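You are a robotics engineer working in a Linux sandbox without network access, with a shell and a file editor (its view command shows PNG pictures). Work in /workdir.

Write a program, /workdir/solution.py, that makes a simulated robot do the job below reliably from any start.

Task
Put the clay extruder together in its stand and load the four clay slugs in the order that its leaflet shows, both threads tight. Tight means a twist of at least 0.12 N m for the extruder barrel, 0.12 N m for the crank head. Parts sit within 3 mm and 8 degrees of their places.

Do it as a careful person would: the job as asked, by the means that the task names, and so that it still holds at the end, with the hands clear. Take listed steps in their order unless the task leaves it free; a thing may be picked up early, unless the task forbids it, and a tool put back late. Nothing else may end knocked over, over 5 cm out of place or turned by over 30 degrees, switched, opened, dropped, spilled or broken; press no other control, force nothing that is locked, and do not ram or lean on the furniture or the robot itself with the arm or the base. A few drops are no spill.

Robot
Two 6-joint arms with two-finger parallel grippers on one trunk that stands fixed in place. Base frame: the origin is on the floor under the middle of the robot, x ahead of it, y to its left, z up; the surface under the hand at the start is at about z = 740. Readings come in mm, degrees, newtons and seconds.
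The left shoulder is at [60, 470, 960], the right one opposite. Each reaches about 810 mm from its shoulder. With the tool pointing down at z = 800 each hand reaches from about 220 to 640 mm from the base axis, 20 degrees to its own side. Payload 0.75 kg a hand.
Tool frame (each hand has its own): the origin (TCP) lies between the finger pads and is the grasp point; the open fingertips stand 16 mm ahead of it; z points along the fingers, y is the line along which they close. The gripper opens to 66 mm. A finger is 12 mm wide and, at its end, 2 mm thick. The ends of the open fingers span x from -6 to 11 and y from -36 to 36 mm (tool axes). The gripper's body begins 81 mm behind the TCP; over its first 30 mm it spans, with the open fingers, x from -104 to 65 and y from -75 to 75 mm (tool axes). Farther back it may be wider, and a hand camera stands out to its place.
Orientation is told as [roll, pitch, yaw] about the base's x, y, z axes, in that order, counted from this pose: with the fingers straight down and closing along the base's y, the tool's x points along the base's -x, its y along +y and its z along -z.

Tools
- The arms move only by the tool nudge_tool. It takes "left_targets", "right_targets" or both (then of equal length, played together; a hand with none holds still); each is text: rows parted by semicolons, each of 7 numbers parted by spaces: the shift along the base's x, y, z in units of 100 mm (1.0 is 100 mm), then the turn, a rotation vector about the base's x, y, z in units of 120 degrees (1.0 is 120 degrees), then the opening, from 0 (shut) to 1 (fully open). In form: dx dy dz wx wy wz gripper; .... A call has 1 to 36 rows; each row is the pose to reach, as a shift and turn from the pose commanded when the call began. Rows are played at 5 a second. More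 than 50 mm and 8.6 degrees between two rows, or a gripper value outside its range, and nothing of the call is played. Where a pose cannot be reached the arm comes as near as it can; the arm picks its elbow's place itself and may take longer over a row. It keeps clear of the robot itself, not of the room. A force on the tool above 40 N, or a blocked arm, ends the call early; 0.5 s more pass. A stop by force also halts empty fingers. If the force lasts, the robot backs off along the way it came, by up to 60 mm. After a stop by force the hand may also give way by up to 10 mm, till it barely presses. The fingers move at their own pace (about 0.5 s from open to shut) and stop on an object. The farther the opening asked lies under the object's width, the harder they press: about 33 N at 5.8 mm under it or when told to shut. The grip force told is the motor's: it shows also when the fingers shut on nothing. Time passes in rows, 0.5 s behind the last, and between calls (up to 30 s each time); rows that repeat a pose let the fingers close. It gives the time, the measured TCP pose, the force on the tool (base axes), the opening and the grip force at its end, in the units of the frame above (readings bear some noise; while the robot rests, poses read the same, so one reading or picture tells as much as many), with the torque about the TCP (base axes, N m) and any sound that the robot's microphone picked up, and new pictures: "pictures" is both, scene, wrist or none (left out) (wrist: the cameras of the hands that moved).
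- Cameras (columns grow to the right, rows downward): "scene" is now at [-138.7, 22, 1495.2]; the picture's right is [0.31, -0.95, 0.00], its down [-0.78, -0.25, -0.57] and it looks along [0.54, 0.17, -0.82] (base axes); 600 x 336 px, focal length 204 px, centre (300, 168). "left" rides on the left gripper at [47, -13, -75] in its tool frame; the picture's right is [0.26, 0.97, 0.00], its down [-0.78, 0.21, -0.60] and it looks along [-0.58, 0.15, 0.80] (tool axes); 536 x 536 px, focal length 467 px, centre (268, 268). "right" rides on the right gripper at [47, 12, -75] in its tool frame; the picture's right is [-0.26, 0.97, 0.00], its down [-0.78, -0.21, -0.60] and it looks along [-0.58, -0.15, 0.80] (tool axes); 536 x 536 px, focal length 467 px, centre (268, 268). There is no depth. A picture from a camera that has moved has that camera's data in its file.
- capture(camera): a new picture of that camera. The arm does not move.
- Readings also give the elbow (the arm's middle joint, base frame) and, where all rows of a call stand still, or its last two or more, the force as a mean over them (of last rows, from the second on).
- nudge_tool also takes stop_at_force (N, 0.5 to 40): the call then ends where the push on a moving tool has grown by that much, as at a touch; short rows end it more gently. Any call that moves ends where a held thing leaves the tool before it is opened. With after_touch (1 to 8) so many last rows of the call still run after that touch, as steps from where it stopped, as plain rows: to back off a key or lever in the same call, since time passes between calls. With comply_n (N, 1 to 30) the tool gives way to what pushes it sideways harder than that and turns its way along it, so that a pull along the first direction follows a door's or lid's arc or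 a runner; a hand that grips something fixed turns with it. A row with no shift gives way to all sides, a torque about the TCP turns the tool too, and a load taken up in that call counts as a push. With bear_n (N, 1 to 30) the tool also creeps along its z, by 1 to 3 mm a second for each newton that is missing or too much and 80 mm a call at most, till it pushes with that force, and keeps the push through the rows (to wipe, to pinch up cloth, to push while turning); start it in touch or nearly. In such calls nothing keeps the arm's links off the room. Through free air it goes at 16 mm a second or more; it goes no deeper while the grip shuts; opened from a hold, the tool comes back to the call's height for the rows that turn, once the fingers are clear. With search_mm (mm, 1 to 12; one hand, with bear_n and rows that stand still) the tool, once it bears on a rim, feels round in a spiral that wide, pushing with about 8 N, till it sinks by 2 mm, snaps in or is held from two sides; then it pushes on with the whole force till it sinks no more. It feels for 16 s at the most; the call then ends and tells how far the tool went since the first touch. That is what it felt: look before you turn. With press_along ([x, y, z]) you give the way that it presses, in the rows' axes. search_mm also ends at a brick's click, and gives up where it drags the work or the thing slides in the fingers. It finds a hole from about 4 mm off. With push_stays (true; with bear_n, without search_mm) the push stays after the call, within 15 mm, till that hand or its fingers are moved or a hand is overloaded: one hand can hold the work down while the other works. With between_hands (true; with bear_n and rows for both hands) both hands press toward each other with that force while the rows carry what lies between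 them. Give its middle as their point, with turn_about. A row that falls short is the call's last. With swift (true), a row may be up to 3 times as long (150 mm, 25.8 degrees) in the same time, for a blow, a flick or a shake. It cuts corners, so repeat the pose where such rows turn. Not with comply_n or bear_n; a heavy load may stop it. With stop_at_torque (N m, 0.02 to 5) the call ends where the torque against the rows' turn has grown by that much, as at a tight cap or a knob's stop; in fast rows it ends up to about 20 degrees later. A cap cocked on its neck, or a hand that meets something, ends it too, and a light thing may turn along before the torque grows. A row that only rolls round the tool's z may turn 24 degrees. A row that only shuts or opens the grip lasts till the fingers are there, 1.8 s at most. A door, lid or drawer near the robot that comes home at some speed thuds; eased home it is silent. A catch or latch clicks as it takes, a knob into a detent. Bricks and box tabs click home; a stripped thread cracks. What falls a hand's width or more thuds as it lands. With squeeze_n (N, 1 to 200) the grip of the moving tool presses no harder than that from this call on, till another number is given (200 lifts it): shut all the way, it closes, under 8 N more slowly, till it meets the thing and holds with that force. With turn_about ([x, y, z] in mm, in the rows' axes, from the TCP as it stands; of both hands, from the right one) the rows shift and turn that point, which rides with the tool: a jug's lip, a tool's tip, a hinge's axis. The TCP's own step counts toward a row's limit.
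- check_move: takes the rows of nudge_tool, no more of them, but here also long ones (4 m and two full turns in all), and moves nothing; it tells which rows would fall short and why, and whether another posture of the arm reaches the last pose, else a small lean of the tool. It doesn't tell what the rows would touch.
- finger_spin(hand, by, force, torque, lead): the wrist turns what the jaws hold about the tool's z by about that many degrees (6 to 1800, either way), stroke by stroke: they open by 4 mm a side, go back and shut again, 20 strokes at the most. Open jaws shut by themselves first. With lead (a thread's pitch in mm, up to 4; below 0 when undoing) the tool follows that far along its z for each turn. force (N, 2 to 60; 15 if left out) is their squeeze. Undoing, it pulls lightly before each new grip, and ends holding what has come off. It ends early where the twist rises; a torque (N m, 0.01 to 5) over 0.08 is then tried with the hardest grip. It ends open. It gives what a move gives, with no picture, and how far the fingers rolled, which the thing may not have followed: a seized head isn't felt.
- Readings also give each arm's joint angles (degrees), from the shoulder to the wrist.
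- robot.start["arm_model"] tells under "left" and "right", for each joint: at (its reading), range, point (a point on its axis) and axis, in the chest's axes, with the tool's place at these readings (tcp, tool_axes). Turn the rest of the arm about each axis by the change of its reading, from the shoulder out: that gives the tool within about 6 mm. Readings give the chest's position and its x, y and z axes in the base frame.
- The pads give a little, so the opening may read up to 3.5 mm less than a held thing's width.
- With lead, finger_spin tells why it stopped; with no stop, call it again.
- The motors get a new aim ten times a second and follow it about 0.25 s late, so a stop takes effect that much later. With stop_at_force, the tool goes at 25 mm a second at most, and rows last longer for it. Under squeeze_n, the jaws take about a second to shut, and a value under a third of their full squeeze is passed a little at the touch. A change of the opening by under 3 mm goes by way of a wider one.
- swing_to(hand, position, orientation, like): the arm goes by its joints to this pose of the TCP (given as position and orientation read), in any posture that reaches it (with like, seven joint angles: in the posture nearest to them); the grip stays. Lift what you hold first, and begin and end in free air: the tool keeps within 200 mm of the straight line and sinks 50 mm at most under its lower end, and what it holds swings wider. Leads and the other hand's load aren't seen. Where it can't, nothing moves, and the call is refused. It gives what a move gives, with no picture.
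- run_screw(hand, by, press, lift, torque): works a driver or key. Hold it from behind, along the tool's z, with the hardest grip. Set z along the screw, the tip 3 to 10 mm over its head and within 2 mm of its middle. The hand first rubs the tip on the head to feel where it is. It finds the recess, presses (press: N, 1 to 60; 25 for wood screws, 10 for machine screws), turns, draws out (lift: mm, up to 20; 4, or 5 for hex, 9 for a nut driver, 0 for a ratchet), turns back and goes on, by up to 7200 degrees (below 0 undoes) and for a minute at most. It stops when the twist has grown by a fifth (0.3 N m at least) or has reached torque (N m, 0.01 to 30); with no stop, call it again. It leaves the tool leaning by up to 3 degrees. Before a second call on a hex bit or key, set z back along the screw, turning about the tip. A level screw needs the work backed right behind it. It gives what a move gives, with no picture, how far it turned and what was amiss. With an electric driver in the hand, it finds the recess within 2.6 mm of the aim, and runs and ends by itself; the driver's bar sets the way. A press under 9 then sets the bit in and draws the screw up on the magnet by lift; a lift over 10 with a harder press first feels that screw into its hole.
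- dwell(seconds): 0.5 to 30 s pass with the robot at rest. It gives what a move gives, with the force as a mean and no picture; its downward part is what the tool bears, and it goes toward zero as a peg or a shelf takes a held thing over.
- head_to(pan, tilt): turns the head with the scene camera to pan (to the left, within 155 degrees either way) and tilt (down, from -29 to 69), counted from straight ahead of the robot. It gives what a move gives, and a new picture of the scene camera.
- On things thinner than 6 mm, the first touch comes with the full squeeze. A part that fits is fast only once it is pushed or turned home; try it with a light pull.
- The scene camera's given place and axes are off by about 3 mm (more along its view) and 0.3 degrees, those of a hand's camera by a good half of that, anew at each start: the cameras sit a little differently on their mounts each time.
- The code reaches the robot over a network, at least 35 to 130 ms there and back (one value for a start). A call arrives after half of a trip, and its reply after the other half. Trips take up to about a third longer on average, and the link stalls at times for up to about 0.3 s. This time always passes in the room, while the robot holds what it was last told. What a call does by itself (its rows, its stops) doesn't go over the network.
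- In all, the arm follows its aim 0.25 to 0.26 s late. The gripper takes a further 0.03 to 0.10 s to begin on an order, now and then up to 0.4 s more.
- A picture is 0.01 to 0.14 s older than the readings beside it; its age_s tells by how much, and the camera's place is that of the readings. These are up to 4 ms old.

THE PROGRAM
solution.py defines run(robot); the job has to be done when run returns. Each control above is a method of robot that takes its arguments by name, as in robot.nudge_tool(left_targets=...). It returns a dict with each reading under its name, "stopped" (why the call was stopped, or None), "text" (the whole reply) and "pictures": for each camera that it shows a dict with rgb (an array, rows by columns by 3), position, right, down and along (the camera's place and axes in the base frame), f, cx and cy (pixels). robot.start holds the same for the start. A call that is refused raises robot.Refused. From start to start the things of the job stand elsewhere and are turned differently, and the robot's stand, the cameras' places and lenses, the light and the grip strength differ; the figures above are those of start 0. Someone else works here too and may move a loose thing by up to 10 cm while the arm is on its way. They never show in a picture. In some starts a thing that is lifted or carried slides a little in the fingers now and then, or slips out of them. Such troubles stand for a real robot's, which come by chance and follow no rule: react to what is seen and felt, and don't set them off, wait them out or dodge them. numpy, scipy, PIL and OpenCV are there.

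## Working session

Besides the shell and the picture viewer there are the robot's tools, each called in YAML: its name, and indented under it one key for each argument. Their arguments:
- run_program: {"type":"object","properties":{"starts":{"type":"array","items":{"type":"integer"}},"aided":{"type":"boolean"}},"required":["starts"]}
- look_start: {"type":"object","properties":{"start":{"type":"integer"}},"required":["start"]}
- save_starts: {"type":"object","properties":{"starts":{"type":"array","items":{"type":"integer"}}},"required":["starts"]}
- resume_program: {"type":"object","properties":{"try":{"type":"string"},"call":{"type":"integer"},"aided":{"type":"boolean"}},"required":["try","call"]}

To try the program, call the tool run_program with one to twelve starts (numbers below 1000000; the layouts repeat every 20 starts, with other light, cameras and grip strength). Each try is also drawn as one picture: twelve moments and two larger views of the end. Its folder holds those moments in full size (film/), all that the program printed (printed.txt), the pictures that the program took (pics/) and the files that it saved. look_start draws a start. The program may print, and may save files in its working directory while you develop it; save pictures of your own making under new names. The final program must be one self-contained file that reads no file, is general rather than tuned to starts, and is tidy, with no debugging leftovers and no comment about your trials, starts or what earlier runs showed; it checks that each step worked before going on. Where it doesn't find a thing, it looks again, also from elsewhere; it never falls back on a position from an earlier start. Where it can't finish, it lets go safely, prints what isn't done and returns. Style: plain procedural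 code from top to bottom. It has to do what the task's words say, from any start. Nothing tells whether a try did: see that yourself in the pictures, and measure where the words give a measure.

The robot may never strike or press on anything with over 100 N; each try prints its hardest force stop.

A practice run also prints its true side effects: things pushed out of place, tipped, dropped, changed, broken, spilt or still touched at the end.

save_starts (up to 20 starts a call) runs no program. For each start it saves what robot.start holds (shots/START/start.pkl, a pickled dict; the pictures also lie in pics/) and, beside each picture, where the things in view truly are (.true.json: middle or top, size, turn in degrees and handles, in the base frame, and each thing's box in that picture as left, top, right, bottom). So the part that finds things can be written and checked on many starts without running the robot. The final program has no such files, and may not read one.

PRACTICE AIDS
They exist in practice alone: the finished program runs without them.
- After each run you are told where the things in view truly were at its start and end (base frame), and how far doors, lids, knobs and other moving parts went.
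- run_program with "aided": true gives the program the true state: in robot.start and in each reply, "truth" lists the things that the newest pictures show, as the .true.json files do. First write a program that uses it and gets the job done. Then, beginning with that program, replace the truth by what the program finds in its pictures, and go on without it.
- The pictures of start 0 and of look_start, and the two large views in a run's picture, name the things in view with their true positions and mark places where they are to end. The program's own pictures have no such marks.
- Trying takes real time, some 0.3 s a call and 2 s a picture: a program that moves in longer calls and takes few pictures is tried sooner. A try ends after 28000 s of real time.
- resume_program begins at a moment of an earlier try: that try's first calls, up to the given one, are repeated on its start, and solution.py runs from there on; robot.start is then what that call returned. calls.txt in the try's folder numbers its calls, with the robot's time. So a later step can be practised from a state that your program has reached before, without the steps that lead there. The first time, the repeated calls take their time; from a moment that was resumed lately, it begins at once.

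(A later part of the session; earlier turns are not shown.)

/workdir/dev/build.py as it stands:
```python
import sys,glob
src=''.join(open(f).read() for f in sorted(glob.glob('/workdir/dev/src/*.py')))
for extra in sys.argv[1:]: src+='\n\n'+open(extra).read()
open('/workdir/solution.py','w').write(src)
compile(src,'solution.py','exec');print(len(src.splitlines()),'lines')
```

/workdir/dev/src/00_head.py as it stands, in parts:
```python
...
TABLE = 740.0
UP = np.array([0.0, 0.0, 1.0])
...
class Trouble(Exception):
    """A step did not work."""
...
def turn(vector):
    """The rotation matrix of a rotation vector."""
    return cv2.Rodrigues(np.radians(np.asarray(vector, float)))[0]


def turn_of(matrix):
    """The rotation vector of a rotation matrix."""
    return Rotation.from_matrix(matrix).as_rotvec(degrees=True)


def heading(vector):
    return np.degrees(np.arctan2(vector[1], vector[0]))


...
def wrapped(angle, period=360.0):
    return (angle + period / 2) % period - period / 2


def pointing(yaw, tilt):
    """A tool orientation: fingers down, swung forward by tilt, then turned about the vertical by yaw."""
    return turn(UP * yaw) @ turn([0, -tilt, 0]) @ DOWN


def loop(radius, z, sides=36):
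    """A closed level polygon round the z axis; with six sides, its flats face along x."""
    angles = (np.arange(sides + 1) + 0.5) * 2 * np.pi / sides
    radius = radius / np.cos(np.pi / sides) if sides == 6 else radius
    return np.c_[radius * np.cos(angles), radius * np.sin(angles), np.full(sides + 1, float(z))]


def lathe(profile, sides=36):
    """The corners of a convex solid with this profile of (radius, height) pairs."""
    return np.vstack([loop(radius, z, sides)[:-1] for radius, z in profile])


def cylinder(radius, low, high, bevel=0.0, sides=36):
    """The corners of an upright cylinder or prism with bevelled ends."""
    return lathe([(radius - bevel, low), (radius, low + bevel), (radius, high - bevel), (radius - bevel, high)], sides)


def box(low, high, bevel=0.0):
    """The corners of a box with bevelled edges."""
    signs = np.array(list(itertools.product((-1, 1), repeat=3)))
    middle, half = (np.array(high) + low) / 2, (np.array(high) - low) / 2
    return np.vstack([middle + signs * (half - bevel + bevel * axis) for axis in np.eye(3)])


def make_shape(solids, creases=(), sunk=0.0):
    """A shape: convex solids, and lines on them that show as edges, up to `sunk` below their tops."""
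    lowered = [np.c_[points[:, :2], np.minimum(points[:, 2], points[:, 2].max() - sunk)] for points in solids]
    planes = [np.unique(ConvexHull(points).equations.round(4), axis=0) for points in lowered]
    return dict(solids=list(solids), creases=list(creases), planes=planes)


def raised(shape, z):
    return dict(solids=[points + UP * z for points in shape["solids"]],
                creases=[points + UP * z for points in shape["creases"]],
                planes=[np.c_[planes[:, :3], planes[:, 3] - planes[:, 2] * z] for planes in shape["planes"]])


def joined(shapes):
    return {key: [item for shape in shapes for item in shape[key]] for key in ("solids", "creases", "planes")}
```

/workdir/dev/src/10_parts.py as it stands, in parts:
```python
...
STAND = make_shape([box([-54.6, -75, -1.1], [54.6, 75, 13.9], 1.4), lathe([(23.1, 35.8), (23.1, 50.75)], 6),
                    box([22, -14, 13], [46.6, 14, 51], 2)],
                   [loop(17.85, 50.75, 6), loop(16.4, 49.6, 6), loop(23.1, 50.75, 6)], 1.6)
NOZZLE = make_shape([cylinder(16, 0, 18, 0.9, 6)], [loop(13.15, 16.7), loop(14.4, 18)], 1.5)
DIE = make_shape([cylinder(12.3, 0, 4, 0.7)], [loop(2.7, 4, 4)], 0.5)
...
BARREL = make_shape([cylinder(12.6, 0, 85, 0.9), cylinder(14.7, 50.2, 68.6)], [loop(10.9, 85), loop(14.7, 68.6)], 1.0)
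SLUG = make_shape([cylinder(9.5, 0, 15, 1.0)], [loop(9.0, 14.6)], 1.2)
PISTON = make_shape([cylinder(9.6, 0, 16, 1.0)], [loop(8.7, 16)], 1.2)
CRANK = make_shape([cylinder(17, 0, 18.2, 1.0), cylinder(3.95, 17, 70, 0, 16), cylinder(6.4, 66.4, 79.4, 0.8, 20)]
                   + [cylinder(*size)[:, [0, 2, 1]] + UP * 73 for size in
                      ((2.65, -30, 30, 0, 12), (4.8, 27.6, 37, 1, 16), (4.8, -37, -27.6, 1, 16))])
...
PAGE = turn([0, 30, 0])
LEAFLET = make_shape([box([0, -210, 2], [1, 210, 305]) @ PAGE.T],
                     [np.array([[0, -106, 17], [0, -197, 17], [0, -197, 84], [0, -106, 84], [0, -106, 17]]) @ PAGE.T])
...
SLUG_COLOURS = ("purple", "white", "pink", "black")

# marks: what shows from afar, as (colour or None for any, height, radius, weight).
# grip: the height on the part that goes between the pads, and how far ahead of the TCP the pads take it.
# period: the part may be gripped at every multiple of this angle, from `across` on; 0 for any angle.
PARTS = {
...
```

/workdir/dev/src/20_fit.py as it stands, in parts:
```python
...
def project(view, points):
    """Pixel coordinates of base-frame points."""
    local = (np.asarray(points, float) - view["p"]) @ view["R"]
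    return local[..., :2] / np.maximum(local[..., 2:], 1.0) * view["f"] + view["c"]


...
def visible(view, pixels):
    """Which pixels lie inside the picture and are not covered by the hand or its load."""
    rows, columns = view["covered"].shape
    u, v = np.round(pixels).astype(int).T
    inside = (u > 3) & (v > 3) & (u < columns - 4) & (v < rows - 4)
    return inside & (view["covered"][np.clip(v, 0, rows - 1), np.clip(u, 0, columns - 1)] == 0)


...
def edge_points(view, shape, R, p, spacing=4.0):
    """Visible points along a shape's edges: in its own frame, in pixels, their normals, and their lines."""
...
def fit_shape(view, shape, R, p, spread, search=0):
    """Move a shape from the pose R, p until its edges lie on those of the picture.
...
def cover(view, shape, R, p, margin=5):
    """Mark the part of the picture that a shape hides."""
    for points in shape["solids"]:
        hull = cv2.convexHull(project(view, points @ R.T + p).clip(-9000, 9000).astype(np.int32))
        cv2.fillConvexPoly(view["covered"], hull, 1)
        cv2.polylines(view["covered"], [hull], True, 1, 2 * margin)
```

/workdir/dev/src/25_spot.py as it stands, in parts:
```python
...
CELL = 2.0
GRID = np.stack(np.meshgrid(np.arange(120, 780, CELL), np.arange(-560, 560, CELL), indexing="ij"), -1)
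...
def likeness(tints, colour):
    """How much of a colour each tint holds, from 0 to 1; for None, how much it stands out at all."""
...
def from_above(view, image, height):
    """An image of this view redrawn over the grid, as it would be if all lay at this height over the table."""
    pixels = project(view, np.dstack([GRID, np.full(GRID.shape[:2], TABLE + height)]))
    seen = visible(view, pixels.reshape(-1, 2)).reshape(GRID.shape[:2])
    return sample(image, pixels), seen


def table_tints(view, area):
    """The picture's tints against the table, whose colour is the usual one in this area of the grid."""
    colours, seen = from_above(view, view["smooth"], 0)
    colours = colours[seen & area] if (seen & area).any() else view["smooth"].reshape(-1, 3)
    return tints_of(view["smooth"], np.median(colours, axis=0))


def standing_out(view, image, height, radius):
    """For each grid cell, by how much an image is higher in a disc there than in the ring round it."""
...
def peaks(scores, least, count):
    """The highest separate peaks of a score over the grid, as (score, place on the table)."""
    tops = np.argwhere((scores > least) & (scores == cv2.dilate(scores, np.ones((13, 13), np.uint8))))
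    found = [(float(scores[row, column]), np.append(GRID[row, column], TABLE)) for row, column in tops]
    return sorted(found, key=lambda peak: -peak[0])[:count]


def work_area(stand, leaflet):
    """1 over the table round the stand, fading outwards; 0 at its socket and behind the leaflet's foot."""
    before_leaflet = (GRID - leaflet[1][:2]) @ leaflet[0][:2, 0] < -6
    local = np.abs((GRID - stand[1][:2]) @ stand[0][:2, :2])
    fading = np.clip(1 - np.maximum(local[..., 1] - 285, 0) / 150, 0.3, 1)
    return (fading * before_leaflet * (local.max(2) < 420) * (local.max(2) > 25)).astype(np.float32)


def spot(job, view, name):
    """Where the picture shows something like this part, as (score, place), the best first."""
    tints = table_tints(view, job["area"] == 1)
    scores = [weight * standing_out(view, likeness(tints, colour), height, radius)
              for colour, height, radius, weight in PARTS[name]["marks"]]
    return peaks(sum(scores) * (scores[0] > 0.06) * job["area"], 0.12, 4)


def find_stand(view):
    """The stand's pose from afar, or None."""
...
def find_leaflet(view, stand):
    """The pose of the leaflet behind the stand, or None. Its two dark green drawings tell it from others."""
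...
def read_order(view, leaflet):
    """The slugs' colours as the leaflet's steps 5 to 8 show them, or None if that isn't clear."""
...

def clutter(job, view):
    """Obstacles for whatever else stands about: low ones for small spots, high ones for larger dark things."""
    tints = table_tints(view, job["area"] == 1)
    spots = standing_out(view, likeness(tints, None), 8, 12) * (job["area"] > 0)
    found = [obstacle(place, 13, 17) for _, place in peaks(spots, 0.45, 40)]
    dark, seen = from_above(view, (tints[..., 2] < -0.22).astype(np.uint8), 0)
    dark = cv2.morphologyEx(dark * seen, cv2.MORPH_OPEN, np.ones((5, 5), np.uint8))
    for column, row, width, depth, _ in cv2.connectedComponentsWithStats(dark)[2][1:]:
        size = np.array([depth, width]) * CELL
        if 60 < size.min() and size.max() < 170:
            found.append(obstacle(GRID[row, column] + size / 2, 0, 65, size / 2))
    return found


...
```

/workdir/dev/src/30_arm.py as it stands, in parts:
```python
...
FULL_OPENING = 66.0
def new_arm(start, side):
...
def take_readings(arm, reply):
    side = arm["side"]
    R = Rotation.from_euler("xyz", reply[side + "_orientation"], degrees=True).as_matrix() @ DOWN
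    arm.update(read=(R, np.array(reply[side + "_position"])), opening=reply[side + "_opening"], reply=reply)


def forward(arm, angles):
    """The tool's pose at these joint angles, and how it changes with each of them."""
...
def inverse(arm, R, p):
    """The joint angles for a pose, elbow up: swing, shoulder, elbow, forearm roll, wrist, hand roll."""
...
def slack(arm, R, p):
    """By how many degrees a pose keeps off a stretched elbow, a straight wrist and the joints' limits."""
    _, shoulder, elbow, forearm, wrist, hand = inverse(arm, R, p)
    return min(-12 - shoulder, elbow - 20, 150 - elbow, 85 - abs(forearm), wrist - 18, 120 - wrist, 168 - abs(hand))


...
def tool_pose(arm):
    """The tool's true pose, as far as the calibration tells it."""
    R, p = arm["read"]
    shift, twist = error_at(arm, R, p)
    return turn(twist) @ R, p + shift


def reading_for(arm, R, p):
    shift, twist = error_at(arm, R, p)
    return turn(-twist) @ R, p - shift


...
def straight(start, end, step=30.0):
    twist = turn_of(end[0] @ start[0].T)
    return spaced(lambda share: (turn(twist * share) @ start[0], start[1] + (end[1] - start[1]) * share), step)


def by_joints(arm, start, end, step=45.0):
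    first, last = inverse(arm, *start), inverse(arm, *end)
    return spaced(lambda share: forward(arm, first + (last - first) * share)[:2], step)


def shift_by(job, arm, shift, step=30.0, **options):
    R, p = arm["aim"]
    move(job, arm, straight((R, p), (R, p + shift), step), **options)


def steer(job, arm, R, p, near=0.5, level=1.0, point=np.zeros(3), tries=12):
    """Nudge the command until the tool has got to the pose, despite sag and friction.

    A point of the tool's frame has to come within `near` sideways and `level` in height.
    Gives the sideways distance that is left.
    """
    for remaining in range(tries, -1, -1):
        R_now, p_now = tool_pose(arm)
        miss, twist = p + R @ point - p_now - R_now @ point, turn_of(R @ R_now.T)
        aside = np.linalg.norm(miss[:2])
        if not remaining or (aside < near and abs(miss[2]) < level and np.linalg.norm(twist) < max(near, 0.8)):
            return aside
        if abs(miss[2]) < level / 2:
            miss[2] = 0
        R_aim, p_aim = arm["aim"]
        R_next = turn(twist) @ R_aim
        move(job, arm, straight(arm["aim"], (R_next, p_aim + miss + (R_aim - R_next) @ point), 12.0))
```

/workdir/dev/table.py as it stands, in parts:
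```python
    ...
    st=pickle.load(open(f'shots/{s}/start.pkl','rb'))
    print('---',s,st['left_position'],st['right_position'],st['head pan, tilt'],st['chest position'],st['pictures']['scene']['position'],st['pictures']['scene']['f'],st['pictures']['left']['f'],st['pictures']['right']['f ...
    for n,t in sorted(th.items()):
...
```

View /workdir/view/tmp.png

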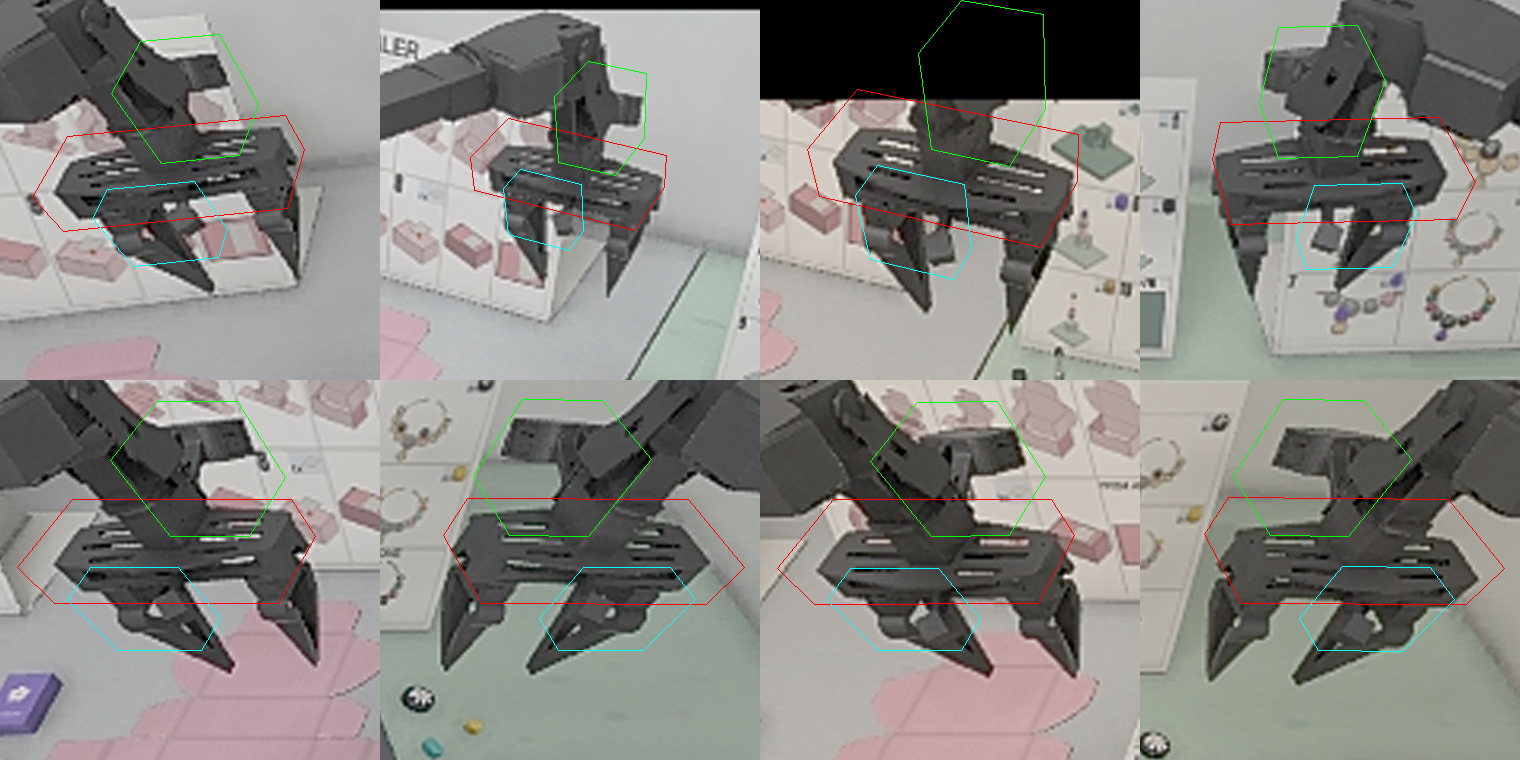

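```bash
cd /workdir && python3 - <<'E'
import re
p='dev/src/10_parts.py';s=open(p).read()
s=s.replace('SLUG = make_shape([cylinder(9.5, 0, 15, 1.0)], [loop(9.0, 14.6)], 1.2)','SLUG = make_shape([lathe([(9.2, 0), (9.5, 0.3), (9.5, 13.3), (7.8, 15)])], [loop(9.4, 13.4)], 1.2)')
i=s.index('# marks:')
s=s[:i]+'''# What else may stand about: something small, and the neighbours' leaflets on both sides of the job's own.
SMALL_THING = make_shape([cylinder(13, 0, 17, 0, 8)])
NEIGHBOURS = make_shape([box([0, y, 0], [60, y + 500, 305]) @ PAGE.T for y in (-780, 280)])

# marks: what shows from afar, as (colour or None for any, height, radius, weight).
# grip: the height on the part that goes between the pads, and how far ahead of the TCP the pads take it.
# period: the part may be gripped at every multiple of this angle, from `across` on; 0 for any angle.
PARTS = {
    "nozzle": dict(shape=NOZZLE, height=18, width=32, grip=(10, 16), period=60, across=0, squeeze=30,
                   marks=[("blue", 11, 18, 1.0)]),
    "die": dict(shape=DIE, height=4, width=24.6, grip=(-0.3, 16), period=0, squeeze=15,
                marks=[("brown", 3, 26, 1.6)]),
    "barrel": dict(shape=BARREL, height=85, width=28, grip=(59, 7), period=0, squeeze=30,
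                   marks=[("black", 55, 14, 0.7), (None, 84, 12, 0.3), (None, 8, 13, 0.5), (None, -25, 10, -0.3)]),
    "piston": dict(shape=PISTON, height=16, width=19.2, grip=(8.5, 16), period=0, squeeze=20,
                   marks=[("brass", 9, 11, 1.0)]),
    "crank": dict(shape=CRANK, height=79, width=12.8, grip=(73, 9), period=180, across=0, squeeze=40,
                  marks=[("blue", 9, 18, 0.8), (None, 45, 5, 0.5), (None, 73, 8, 0.3)]),
}
PARTS.update({colour: dict(shape=SLUG, height=15, width=19, grip=(8, 16), period=0, squeeze=12,
                           marks=[(colour, 9, 11, 1.0)]) for colour in SLUG_COLOURS})
'''
s=s.replace('# period: the part may be gripped at every multiple of this angle, from `across` on; 0 for any angle.','# period: the pads may close along the part\'s x axis and at every multiple of this angle from it; 0 for any angle.').replace(' across=0,','')
open(p,'w').write(s)
p='dev/src/25_spot.py';s=open(p).read()
i=s.index('def clutter')
s=s[:i]+'''def clutter(job, view):
    """Whatever stands about, as (shape, R, p): low things for small spots, high ones for larger dark patches."""
    tints = table_tints(view, job["area"] == 1)
    spots = standing_out(view, likeness(tints, None), 8, 12) * (job["area"] > 0)
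    found = [(SMALL_THING, np.eye(3), place) for _, place in peaks(spots, 0.45, 40)]
    dark, seen = from_above(view, (tints[..., 2] < -0.22).astype(np.uint8), 0)
    dark = cv2.morphologyEx(dark * seen, cv2.MORPH_OPEN, np.ones((5, 5), np.uint8))
    for column, row, width, depth, _ in cv2.connectedComponentsWithStats(dark)[2][1:]:
        if 60 < CELL * min(depth, width) and CELL * max(depth, width) < 170:
            shape = make_shape([box([0, 0, 0], [CELL * depth, CELL * width, 65])])
            found.append((shape, np.eye(3), np.append(GRID[row, column], TABLE)))
    return found
'''
open(p,'w').write(s)
E
cat > dev/src/35_clear.py <<'E'


# ---------------------------------------------------------------- keeping clear

# A finger's cross-sections, as (z, x from, x to, y from, y to), with y counted from its pad.
FINGER = np.array([(16, -2, 8, 0, 1.75), (-24, -15.9, 15.9, 3.7, 19.5), (-60, -28.4, 23, 7, 35.5)])
PAD_X = 3.0
BODY = np.array([*itertools.product((-35, 0, 35), range(-75, 76, 25), [-81]),
                 *itertools.product((-104, -80, -57), (-28, 0, 28), (-83, -140)),
                 *itertools.product((45, 65), (-28, 0, 28), [-68]),
                 *itertools.product((-40, 40), (-40, 0, 40), (-120, -160, -200))], float)
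SAG = 20.0


def fingers(opening):
    corners = np.array([(x, y + opening / 2, row[0]) for row in FINGER for x in row[1:3] for y in row[3:]])
    return make_shape([corners, corners * [1, -1, 1]])


def hand_points(opening):
    """Points over the outside of the hand, in the tool's frame."""
    heights = np.arange(16, -70, -12)
    rows = np.transpose([np.interp(-heights, -FINGER[:, 0], column) for column in FINGER.T])
    corners = np.array([(x, y + opening / 2, row[0]) for row in rows for x in row[1:3] for y in row[3:]])
    return np.vstack([corners, corners * [1, -1, 1], BODY])


def standing_things(job):
    """All that is known to stand on the table, as (shape, R, p)."""
    things = [(assembly(job), *job["stand"]), (LEAFLET, *job["leaflet"]), (NEIGHBOURS, np.eye(3), job["leaflet"][1])]
    return things + [(PARTS[name]["shape"], *pose) for name, pose in job["places"].items()] + job["clutter"]


def obstacles(job, apart_from=None):
    """The faces of all solids that stand about, but for things at one place, and where each solid's faces begin."""
    solids = [np.c_[planes[:, :3] @ R.T, planes[:, 3] - planes[:, :3] @ R.T @ p]
              for shape, R, p in standing_things(job) for planes in shape["planes"]
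              if apart_from is None or np.linalg.norm((p - apart_from)[:2]) > 26]
    return np.vstack(solids), np.cumsum([0] + [len(planes) for planes in solids[:-1]])


def clearance(solids, points):
    """How far these points keep off the solids, at the least."""
    planes, firsts = solids
    return np.maximum.reduceat(points @ planes[:, :3].T + planes[:, 3], firsts, axis=1).min()


def comfort(arm, solids, points, R, p):
    """How well a pose suits: up to 10 with room to spare, under 0 if out of reach or in touch with something."""
    room = min(slack(arm, R, p), 10.0)
    return room if room < 0 else min(room, 0.7 * clearance(solids, points @ R.T + p))


def outward(arm, place):
    """The heading from the arm's shoulder to a place."""
    return heading(place - arm["shoulder"])


def lifted(arm, pose, z):
    """The pose raised to at least this height, and drawn in as far as the arm's reach asks for."""
    R, p = pose
    wrist = p - arm["lengths"][2] * R[:, 2] - arm["shoulder"]
    higher = wrist + UP * max(z - p[2], 0)
    reach = max(np.linalg.norm(wrist), 0.95 * arm["lengths"][:2].sum())
    higher[:2] *= min(1.0, np.sqrt(max(reach ** 2 - higher[2] ** 2, 1.0)) / np.linalg.norm(wrist[:2]))
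    return R, p + higher - wrist


def travel(job, arm, R, p, opening=None):
    """Go to a pose, over whatever stands in the way."""
    start, goal = arm["aim"], reading_for(arm, R, p)
    solids, points = obstacles(job), hand_points(FULL_OPENING)
    if arm["load"]:
        load = arm["load"]
        points = np.vstack([points] + [solid[::5] @ load["R"].T + load["p"] for solid in PARTS[load["name"]]["shape"]["solids"]])
    ways = []
    for z in np.arange(min(start[1][2], goal[1][2]), TABLE + 330, 25):
        high_start, high_goal = lifted(arm, start, z), lifted(arm, goal, z)
        across = by_joints(arm, high_start, high_goal, 35.0 if arm["load"] else 45.0)
        sweep = [points @ S.T + q - UP * SAG for S, q in by_joints(arm, high_start, high_goal, 20.0)]
        room = min(min(clearance(solids, swept), swept[:, 2].min() - TABLE) for swept in sweep)
        ways.append((room, straight(start, high_start) + across + straight(high_goal, goal)))
        if room > 15:
            break
    move(job, arm, max(ways, key=lambda way: way[0])[1], opening)


def park(job, arm):
    """Take the hand to its own side, out of the head camera's view and the other arm's way."""
    goal = pointing(0, 0), np.array([330, arm["shoulder"][1], TABLE + 260])
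    if np.linalg.norm(arm["aim"][1] - goal[1]) < 60:
        return
    if job["stand"]:
        travel(job, arm, *goal)
    else:
        move(job, arm, by_joints(arm, arm["aim"], goal))
E
cat > dev/src/40_see.py <<'E'


# ---------------------------------------------------------------- looking with the hand's camera

ORIGIN = np.eye(3), np.zeros(3)
LOWEST_LOOK = TABLE + 135


def tool_view(job, arm):
    """A new picture of the hand's camera, placed in the tool's frame, with the fingers marked as covered."""
    reply = job["robot"].capture(camera=arm["side"])
    take_readings(arm, reply)
    view = make_view(reply["pictures"][arm["side"]])
    R, p = arm["read"]
    view["R"], view["p"] = arm["camera"] or (R.T @ view["R"], R.T @ (view["p"] - p))
    if not arm["camera"]:
        find_camera(arm, view)
    cover(view, fingers(max(arm["opening"], 17)), *ORIGIN)
    return view


def find_camera(arm, view):
    """Learn how the camera sits on its mount, from where it sees the open fingertips."""
    view["covered"][int(0.62 * len(view["covered"])):] = 1
    fit = fit_shape(view, fingers(arm["opening"]), *ORIGIN, [1.7] * 3 + [0.17] * 3, 20)
    view["covered"][:] = 0
    if fit["share"] > 0.6:
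        arm["camera"] = view["R"], view["p"] = fit["R"].T @ view["R"], fit["R"].T @ (view["p"] - fit["p"])


def best_fit(view, shape, starts, spread, search):
    fits = [fit_shape(view, shape, R, p, spread, search) for R, p in starts]
    return max(fits, key=lambda fit: fit["share"] * min(fit["count"], 40))


def measure_load(arm, view):
    """Measure how the part sits between the pads now. It may have slid along them, or swung about them."""
    load = arm["load"]
    part = PARTS[load["name"]]
    pivot = load["p"] + load["R"][:, 2] * part["grip"][0]
    shape = raised(part["shape"], -part["grip"][0])
    starts = [(turn([0, swing, 0]) @ load["R"], pivot + shift * load["R"][:, 2])
              for swing, shift in ((0, 0), (0, 3), (0, -3), (-6, 0), (6, 0))]
    fit = best_fit(view, shape, starts, [2.5, 0.4, 2.5, 0.7, 3, 0.7], 10)
    if fit["share"] < 0.45:
        raise Trouble(f"the {load['name']} is not in the fingers as it should be")
    load.update(R=fit["R"], p=fit["p"] - fit["R"][:, 2] * part["grip"][0])
    cover(view, part["shape"], load["R"], load["p"], 4)


def look(job, arm):
    """A new picture of the hand's camera, placed in the base frame. A held part is measured anew in it."""
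    view = tool_view(job, arm)
    if arm["load"]:
        measure_load(arm, view)
    arm["view"] = view
    R, p = tool_pose(arm)
    return dict(view, R=R @ view["R"], p=R @ view["p"] + p)


def look_at(job, arm, target, distance=270.0, swing=0.0, tilt=0.0):
    """Take a picture of a place from afar, with the hand turned as near to swing and tilt as suits."""
    solids, points = obstacles(job, target), hand_points(FULL_OPENING)
    camera = np.array([47, -12 * np.sign(arm["shoulder"][1]), -75])
    sight = np.array([-0.49, 0.12 * np.sign(arm["shoulder"][1]), 0.86])
    choices = []
    for turned, tilted in itertools.product(range(-80, 81, 20), range(-16, 33, 8)):
        R = pointing(outward(arm, target) + turned, tilted)
        p = target - R @ (camera + distance * sight)
        p[2] = max(p[2], LOWEST_LOOK)
        line = np.linspace(target, p + R @ camera, 30)[2:]
        hidden = clearance(solids, line + UP * 6) < 6
        choices.append((min(comfort(arm, solids, points, R, p - UP * SAG), 8) - 6 * hidden
                        - abs(turned - swing) / 40 - abs(tilted - tilt) / 12, R, p))
    score, R, p = max(choices, key=lambda choice: choice[0])
    if score < -6:
        raise Trouble(f"the {arm['side']} hand can't get a view of the place")
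    travel(job, arm, R, p, FULL_OPENING)
    move(job, arm, [arm["aim"]])
    return look(job, arm)


def calibrate(job):
    """Learn how far each joint lies from its reading, and where the stand is, from several views of the stand."""
    state = np.zeros(18)
    cov = np.diag(np.square([1.5, 1.5, 1.5, 3, 3, 3] * 2 + [15, 15, 0.7, 0.1, 0.1, 6]))
    R_given, p_given = job["stand"]
    shape = raised(STAND, -30)
    for first, arm in zip((0, 6), job["arms"]):
        good = 0
        for distance, swing, tilt in ((310, 0, 0), (230, 60, 0), (230, -60, 0), (260, 0, 24), (220, 0, -8),
                                      (300, 40, 8), (300, -40, 8)):
            R, p = job["stand"][0], job["stand"][1] + UP * 30
            view = look_at(job, arm, p, distance, swing, tilt)
            jacobian = forward(arm, inverse(arm, *arm["read"]))[2]
            model = np.c_[np.zeros((6, 12)), np.eye(6)]
            model[:, first:first + 6] = -jacobian
            model[:3, first:first + 6] -= np.radians(np.cross(jacobian[3:].T, p - arm["read"][1])).T
            doubt = model @ cov @ model.T + np.diag(np.square([1, 1, 1, 0.3, 0.3, 0.3]))
            errors = np.random.default_rng(0).multivariate_normal(np.zeros(6), doubt, 10 if good else 40)
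            fit = best_fit(view, shape, [(turn(error[3:]) @ R, p + error[:3]) for error in errors],
                           2 * np.sqrt(np.diag(doubt)) + 1, 20 if good else 45)
            if fit["share"] < 0.5 or not arm["camera"]:
                continue
            gain = cov @ model.T @ np.linalg.inv(doubt + 2 * fit["cov"])
            state += gain @ np.r_[fit["p"] - p, turn_of(fit["R"] @ R.T)]
            cov -= gain @ model @ cov
            job["arms"][0]["offsets"], job["arms"][1]["offsets"] = state[:6].copy(), state[6:12].copy()
            job["stand"] = turn(state[15:]) @ R_given, p_given + state[12:15]
            good += 1
            if good == 5:
                break
        park(job, arm)
        if good < 3:
            raise Trouble(f"the {arm['side']} hand's camera doesn't make out the stand")
E
cat > dev/src/50_find.py <<'E'


# ---------------------------------------------------------------- finding the parts

def scene_view(job, pan=0.0, tilt=56.0):
    """A picture of the head's camera, with both arms out of its way."""
    for arm in job["arms"]:
        park(job, arm)
    return make_view(job["robot"].head_to(pan=pan, tilt=tilt)["pictures"]["scene"])


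def survey(job):
    """Find the stand and the leaflet, and read the slugs' order."""
    for pan, tilt in ((0, 56), (0, 45), (15, 50), (-15, 50), (8, 38), (-8, 62)):
        view = scene_view(job, pan, tilt)
        stand = find_stand(view)
        leaflet = stand and find_leaflet(view, stand[1])
        order = leaflet and read_order(view, leaflet)
        if order:
            job.update(stand=stand, leaflet=leaflet, order=order, area=work_area(stand, leaflet))
            job["clutter"] = clutter(job, view)
            return
    raise Trouble("the stand and its leaflet were not made out")


def fit_part(view, name, R, p, doubt, search, any_turn=False):
    """Fit an upright part near this pose. The die is found by the rest that it lies on."""
    part = PARTS[name]
    turns = range(0, part["period"], 15) if any_turn and part["period"] else [0]
    spread = [doubt, doubt, 2, 0.4, 0.4, 8 if part["period"] else 0]
    shifts = [np.zeros(3)] + [doubt * 0.7 * sign * axis for axis in np.eye(3)[:2] for sign in (1, -1)]
    return best_fit(view, part["shape"], [(turn(UP * angle) @ R, p + shift) for angle in turns
                                          for shift in shifts[:1 if len(turns) > 4 else 5]], spread, search)


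def recognise(job, view, name):
    """The pose of a part in a picture of a hand's camera, or None."""
    fits = []
    for score, place in spot(job, view, name)[:3]:
        fit = fit_part(view, name, np.eye(3), place + UP * (15 if name == "die" else 0), 8, 18, any_turn=True)
        if fit["share"] > 0.55 and fit["count"] > 20:
            fits.append((fit["share"] + score / 2, fit["R"], fit["p"]))
    return max(fits, key=lambda fit: fit[0])[1:] if fits else None


def nearer_arm(job, place):
    return min(job["arms"], key=lambda arm: np.linalg.norm((place - arm["shoulder"])[:2]))


def places_to_look(job, name):
    """Where a part may be: as the head's camera shows it, where it was last seen, then all over the table."""
    known = job["places"].pop(name, None)
    view = scene_view(job)
    job["clutter"] = clutter(job, view)
    cover(view, assembly(job), *job["stand"], 0)
    for other, pose in job["places"].items():
        if other in ("crank", "barrel"):
            cover(view, PARTS[other]["shape"], *pose, 1)
    spotted = [place for _, place in spot(job, view, name)[:3]]
    return spotted[:1] + ([known[1]] if known else []) + spotted[1:] + [
        job["stand"][1] + [x, y, 0] for y in (0, 150, -150, 300, -300) for x in (110, -20, -150)]


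def locate(job, name):
    """Find a part and note its pose, as a hand's camera sees it."""
    for place in places_to_look(job, name):
        arm = take_turn(job, nearer_arm(job, place))
        pose = recognise(job, look_at(job, arm, place + UP * PARTS[name]["height"] / 2), name)
        if pose:
            job["places"][name] = pose
            return
    raise Trouble(f"the {name} was not found")


def take_turn(job, arm):
    """Have the other arm make room for this one."""
    park(job, job["arms"][arm is job["arms"][0]])
    return arm
E
cat > dev/src/60_handle.py <<'E'


# ---------------------------------------------------------------- picking up and putting in

SOCKET_TOP = 50.75
NOZZLE_SEAT = 41.0
BARREL_SEAT = 50.0


def assembly(job):
    """The stand with those parts in it that show from outside."""
    return joined([STAND] + [raised(PARTS[name]["shape"], z) for name, z in job["seats"].items()])


def mouth(job):
    """The uppermost part in the stand, with its origin in the mouth that takes the next one, and that mouth's height."""
    name, seat = list(job["seats"].items())[-1] if job["seats"] else (None, 0)
    shape, top = (PARTS[name]["shape"], PARTS[name]["height"]) if name else (STAND, SOCKET_TOP)
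    return raised(shape, -top), seat + top


def grip_pose(name, p, yaw, tilt):
    """The tool's pose for gripping an upright part that stands at p."""
    height, ahead = PARTS[name]["grip"]
    R = pointing(yaw, tilt)
    return R, p + UP * height - R @ [PAD_X, 0, ahead]


def best_yaw(arm, name, solids, points, R, p, tilt, period):
    """The yaw at which the hand best holds a part at this pose, and how well that suits."""
    middle = outward(arm, p)
    first = middle + wrapped(heading(R[:, 1]) - middle, period) if period else middle
    yaws = [yaw for yaw in first + np.arange(-12, 13) * (period or 10) if abs(yaw - middle) <= 120]
    return max((comfort(arm, solids, points, *grip_pose(name, p, yaw, tilt)) - abs(yaw - middle) / 90, yaw) for yaw in yaws)


def plan(job, name):
    """Choose the arm, the hand's tilt, and its yaws for picking a part up and for putting it in."""
    part = PARTS[name]
    R, p = job["places"][name]
    entry = job["stand"][1] + UP * mouth(job)[1]
    round_part, round_stand = obstacles(job, p), obstacles(job, entry)
    points = hand_points(part["width"] + 18)
    plans = []
    for arm, tilt in itertools.product(job["arms"], range(0, 45, 4)):
        picking, pick_yaw = best_yaw(arm, name, round_part, points, R, p, tilt, part["period"])
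        putting, put_yaw = best_yaw(arm, name, round_stand, points, job["stand"][0], entry + UP * 15, tilt,
                                    60 if name == "nozzle" else 0)
        plans.append((min(picking, putting) - tilt / 8, dict(arm=arm, tilt=tilt, pick_yaw=pick_yaw, put_yaw=put_yaw,
                                                             comfort=min(picking, putting))))
    return max(plans, key=lambda plan: plan[0])[1]


def set_fingers(job, arm, opening, **options):
    move(job, arm, [arm["aim"]] * 2, opening, **options)


def rise(job, arm, height):
    """Lift the tool by about this much. The command has to take up the joints' friction first."""
    R, p = arm["aim"]
    move(job, arm, straight((R, p), lifted(arm, (R, p), arm["read"][1][2] + height + SAG), 15.0))


def pick(job, arm, name, yaw, tilt):
    """Grip a part and lift it."""
    part = PARTS[name]
    R_part, p_part = job["places"][name]
    R, p = grip_pose(name, p_part, yaw, tilt)
    back = -R[:, 2] * (part["height"] - part["grip"][0] + 16 - part["grip"][1] + 16)
    travel(job, arm, *lifted(arm, (R, p + back), p[2] + back[2] + 35), FULL_OPENING)
    steer(job, arm, R, p + back, 3, 5)
    fit = fit_part(look(job, arm), name, R_part, p_part, 4, 25)
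    if fit["share"] < 0.5 or np.linalg.norm(fit["p"] - p_part) > 15:
        raise Trouble(f"the {name} is no longer where it was")
    job["places"][name] = fit["R"], fit["p"]
    R, p = grip_pose(name, fit["p"], yaw + heading((fit["R"] @ R_part.T)[:, 0]), tilt)
    arm["asked"] = part["width"] + 18
    steer(job, arm, R, p + back / 2, 2, 4)
    steer(job, arm, R, p, 0.8, 1.0)
    set_fingers(job, arm, 0, squeeze_n=part["squeeze"])
    if not -4.5 < arm["opening"] - part["width"] < 2:
        raise Trouble(f"the fingers did not close on the {name}")
    R, p = tool_pose(arm)
    arm["load"] = dict(name=name, R=R.T @ fit["R"], p=R.T @ (fit["p"] - p) * [1, 0, 1])
    del job["places"][name]
    rise(job, arm, 25)
    look(job, arm)


def holding_pose(arm, yaw, p):
    """The tool's pose, turned to about this yaw, that holds its load upright at p."""
    load = arm["load"]
    up = load["R"][:, 2]
    sideways = np.array([0, 1, 0]) - up * up[1]
    sideways /= np.linalg.norm(sideways)
    R = turn(UP * yaw) @ np.array([np.cross(sideways, up), sideways, up])
    return R, p - R @ load["p"]


def measure_mouth(job, view):
    """The pose of the stand's uppermost mouth as this picture shows it."""
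    top, height = mouth(job)
    R, p = job["stand"][0], job["stand"][1] + UP * height
    shifts = [np.zeros(3)] + [3 * sign * axis for axis in np.eye(3) for sign in (1, -1)]
    whole = best_fit(view, raised(assembly(job), -height), [(R, p + shift) for shift in shifts], [3, 3, 3, 0.6, 0.6, 1], 16)
    fit = fit_shape(view, top, whole["R"], whole["p"], [1, 1, 0.5, 0, 0, 1.5])
    if fit["share"] < 0.45 or fit["count"] < 20:
        raise Trouble("the extruder doesn't show as it should")
    return fit["R"], fit["p"]


def hover(job, arm, yaw):
    """Bring the load over the mouth, as little to one side as lets the camera see it, and measure both."""
    entry = job["stand"][1] + UP * mouth(job)[1]
    rim = entry + loop(15, 0)
    choices = []
    for x, y in itertools.product(range(-30, 31, 5), repeat=2):
        R, p = holding_pose(arm, yaw, entry + turn(UP * yaw) @ [x, y, 14])
        seen = visible(arm["view"], project(arm["view"], (rim - p) @ R)).mean()
        choices.append((min(seen, 0.9) - np.hypot(x, y) / 100 + min(slack(arm, R, p) - 3, 0) / 10, R, p))
    _, R, p = max(choices, key=lambda choice: choice[0])
    travel(job, arm, *lifted(arm, (R, p), p[2] + 35))
    steer(job, arm, R, p, 2.5, 4)
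    return measure_mouth(job, look(job, arm))


def load_place(arm):
    R, p = tool_pose(arm)
    return p + R @ arm["load"]["p"]


def lower_into(job, arm, yaw, entry, depth):
    """Set the load into the mouth, down to this depth, and give how deep it got."""
    foot = arm["load"]["p"]
    steer(job, arm, *holding_pose(arm, yaw, entry + UP * 8), 1.0, 3, foot)
    steer(job, arm, *holding_pose(arm, yaw, entry + UP * max(2.5, -depth)), 0.5, 1.2, foot)
    stuck = 0
    while stuck < 4 and load_place(arm)[2] > entry[2] - depth + 0.8:
        before = load_place(arm)
        miss = entry - UP * depth - before
        shift_by(job, arm, np.r_[miss[:2] * (0.5 if before[2] > entry[2] else 0), np.clip(miss[2], -2.5, -1)])
        stuck = stuck + 1 if before[2] - load_place(arm)[2] < 0.5 else 0
    return entry[2] - load_place(arm)[2]


def let_go(job, arm):
    """Open the fingers and draw the hand up, clear of what it held."""
    part = PARTS[arm["load"]["name"]]
    arm["load"] = None
    set_fingers(job, arm, part["width"] + 14, squeeze_n=200)
    rise(job, arm, part["height"] - part["grip"][0] + 25)


def fingertip_room(arm):
    """How far the load's foot sticks out under the lowest corner of the fingertips."""
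    load = arm["load"]
    return min((np.array([x, 0, 16]) - load["p"]) @ load["R"][:, 2] for x in (PAD_X - 6, PAD_X + 6))


def put_in(job, arm, name, yaw):
    """Put a part that needs no screwing into the mouth."""
    R_mouth, entry = hover(job, arm, yaw)
    if name == "nozzle":
        held = holding_pose(arm, yaw, entry)[0] @ arm["load"]["R"]
        yaw += wrapped(heading(R_mouth[:, 0]) - heading(held[:, 0]), 60)
    depth = fingertip_room(arm) - 1.5
    if lower_into(job, arm, yaw, entry, depth) < depth - 2:
        raise Trouble(f"the {name} did not go in")
    let_go(job, arm)
    if name == "nozzle":
        job["seats"][name] = NOZZLE_SEAT
E
cat > dev/dbg.py <<'E'
import pickle,os,time,sys
np.set_printoptions(precision=1,suppress=True,linewidth=220)
class Wrap:
    def __init__(s,robot): s.r=robot;s.start=robot.start;s.Refused=robot.Refused;s.n=0;s.t=0;s.last=robot.start
    def __getattr__(s,name):
        f=getattr(s.r,name)
        def g(**k):
            s.n+=1;r=f(**k);s.t=r.get('clock',s.t);s.last=r
            if r.get('stopped'): log('STOP',name,r['stopped'])
            known=('clock','left_','right_','chest','head pan','stops so','left joints','right joints')
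            extra=[l for l in r['text'].splitlines() if l.strip() and not l.startswith(known)]
            if extra: log('TEXT',name,' | '.join(extra)[:400])
            return r
        return g
W=None;NV=[0]
def log(*a): print('%4d %6.1f'%(W.n,W.t),*a,flush=True)
def fitstr(f): return 'share %.2f n %d p %s r %s sd %s'%(f['share'],f['count'],f['p'],turn_of(f['R']),np.sqrt(np.diag(f['cov'])))
_make_view=make_view
def make_view(pic):
    v=_make_view(pic);v['rgb']=np.asarray(pic['rgb']);return v
def overlay(v,shape,R,p,tag):
    P,uv,n,o=edge_points(v,shape,R,p);im=np.ascontiguousarray(v['rgb'][::-1,::-1,::-1]);uv=535-uv;size=400
    im=(255*(im/255.)**.75).astype(np.uint8)
    c,hf=((uv.min(0)+uv.max(0))/2,np.ptp(uv,axis=0).max()/2+25) if len(uv) else (np.array([268,268]),268)
    s=size/(2*hf);M=np.array([[s,0,-(c[0]-hf)*s],[0,s,-(c[1]-hf)*s]]);o=cv2.warpAffine(im,M,(size,size),flags=cv2.INTER_CUBIC)
    for u in uv: cv2.circle(o,tuple(int(x) for x in M@np.r_[u,1]*8),8,(0,0,255),-1,cv2.LINE_AA,3)
    NV[0]+=1;cv2.putText(o,'%d %s'%(W.n,tag),(3,14),0,.5,(0,255,255));os.makedirs('ov',exist_ok=True);cv2.imwrite('ov/%04d_%03d_%s.png'%(W.n,NV[0],tag.split()[0]),o)
def keep(v,**k):
    os.makedirs('views',exist_ok=True)
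    pickle.dump(dict({a:b for a,b in v.items() if a!='smooth'},**k),open('views/%04d_%03d.pkl'%(W.n,NV[0]),'wb'))
_best_fit=best_fit
def best_fit(view,shape,starts,spread,search):
    f=_best_fit(view,shape,starts,spread,search);who=sys._getframe(1).f_code.co_name
    log('  fit',who,fitstr(f),'from',starts[0][1]);overlay(view,shape,f['R'],f['p'],who+' %.2f'%f['share']);keep(view,who=who,fit=f,start=starts[0],shape=shape)
    return f
_steer=steer;_move=move;TR=[None]
def move(job,arm,poses,*a,**k):
    _move(job,arm,poses,*a,**k)
    if TR[0]: TR[0]()
def steer(job,arm,R,p,near=0.5,level=1.0,point=np.zeros(3),*a,**k):
    out=[]
    def note():
        Rn,pn=tool_pose(arm);m=p+R@point-pn-Rn@point;out.append('%.1f,%.1f,%.1f/%.1f'%(*m,np.linalg.norm(turn_of(R@Rn.T))))
    note();TR[0]=note
    try: return _steer(job,arm,R,p,near,level,point,*a,**k)
    finally: TR[0]=None;log('  steer',near,level,' '.join(out),'| cmd-read',arm['aim'][1]-arm['read'][1])
def brief(x):
    if isinstance(x,dict): return x['side'] if 'side' in x else '' if 'robot' in x or 'smooth' in x else '{'+' '.join('%s=%s'%(k,brief(v)) for k,v in x.items())+'}'
    if isinstance(x,np.ndarray): return 'R'+str(turn_of(x)) if x.shape==(3,3) else str(x)
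    if isinstance(x,(tuple,list)): return '('+' '.join(brief(v) for v in x[:6])+')'
    if isinstance(x,float): return '%.2f'%x
    return str(x)
def traced(name,before=False):
    f=globals()[name]
    def g(*a,**k):
        if before: log(name,*[brief(x) for x in a])
        try: r=f(*a,**k)
        except Trouble as e: log(name,'TROUBLE',e);raise
        if not before or r is not None: log(' ',name,*([] if before else [brief(x) for x in a]),'->',brief(r))
        return r
    globals()[name]=g
for _n in('plan','measure_mouth','lower_into','recognise','fingertip_room'): traced(_n)
for _n in('locate','pick','put_in','let_go','look_at'): traced(_n,True)
_set_fingers=set_fingers
def set_fingers(job,arm,opening,**k):
    _set_fingers(job,arm,opening,**k);log('  fingers',opening,'->',arm['opening'],arm['reply'][arm['side']+'_grasp_force'])
def checkpoint(job,tag):
    os.makedirs('ck',exist_ok=True);pickle.dump({k:v for k,v in job.items() if k!='robot'},open('ck/%04d_%s.pkl'%(W.n,tag),'wb'));log('CHECKPOINT',tag)
def restore(path):
    job=pickle.load(open(path,'rb'));job['robot']=W;W.n=int(os.path.basename(path)[:4]);return job
def snap(job,arm,tag):
    v=tool_view(job,arm);os.makedirs('ov',exist_ok=True);im=np.ascontiguousarray(v['rgb'][::-1,::-1,::-1]);NV[0]+=1
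    cv2.putText(im,'%d %s'%(W.n,tag),(3,14),0,.5,(0,255,255));cv2.imwrite('ov/%04d_%03d_snap.png'%(W.n,NV[0]),im)
    R,p=tool_pose(arm);keep(dict(v,R=R@v['R'],p=R@v['p']+p),who=tag,stand=job['stand'])
E
cat > dev/e1.py <<'E'
def run(robot):
    global W;W=robot=Wrap(robot)
    job=dict(robot=robot,arms=[new_arm(robot.start,s) for s in('left','right')],stand=None,places={},seats={},clutter=[])
    survey(job);log('stand',brief(job['stand']),job['order'])
    calibrate(job);log('stand',brief(job['stand']),[a['offsets'] for a in job['arms']],[brief(a['camera']) for a in job['arms']])
    checkpoint(job,'calibrated')
    for name in('crank','barrel'): locate(job,name)
    for name in('nozzle','die','barrel'):
        checkpoint(job,name)
        locate(job,name);c=plan(job,name);arm=take_turn(job,c['arm'])
        pick(job,arm,name,c['pick_yaw'],c['tilt'])
        if name=='barrel': break
        put_in(job,arm,name,c['put_yaw']);snap(job,arm,'after')
        look_at(job,arm,job['stand'][1]+UP*55,190,0,-8);snap(job,arm,'after')
    checkpoint(job,'held')
    hover(job,arm,c['put_yaw'])
    checkpoint(job,'hover')
E
python3 - <<'E'
p='/workdir/dev/src/30_arm.py';s=open(p).read()
s=s.replace('''        if abs(miss[2]) < level / 2:
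            miss[2] = 0
''','''        if -level / 2 < miss[2] < level:
            miss[2] = 0
        miss[2] *= 0.85 if miss[2] < -4 else 1
''')
open(p,'w').write(s)
E
python3 dev/build.py dev/dbg.py dev/e1.py; python3 - <<'E'
import pickle
st,log=pickle.load(open('/workdir/runs/005_start11/log.pkl','rb'))
print(log[70]['r'].keys(), log[70]['r']['text'][:200])
E
cat runs/005_start11/calls.txt | awk '{print $4}' | sort | uniq -c
```

```text
1110 lines
dict_keys(['stopped', 'text', 'clock', 'left_position', 'left_orientation', 'left_force', 'left_torque', 'left_opening', 'left_grasp_force', 'left_joint angles', 'left_elbow', 'right_position', 'right_orientation', 'right_force', 'right_torque', 'right_opening', 'right_grasp_force', 'right_joint angles', 'right_elbow', 'chest position', 'chest axes', 'head pan, tilt', 'stops so far', 'truth', 'pictures']) clock: 123.4
left_position: [301.5, 340.6, 1016.2]
left_orientation: [2.4, 9.7, 3.2]
left_force: [11.6, -6.3, 0.9]
left_torque: [-0.21, -0.28, 0.04]
left_opening: 65.7
left_grasp_force: 0.0
left_joint
      1 head_to
     70 nudge_tool
```

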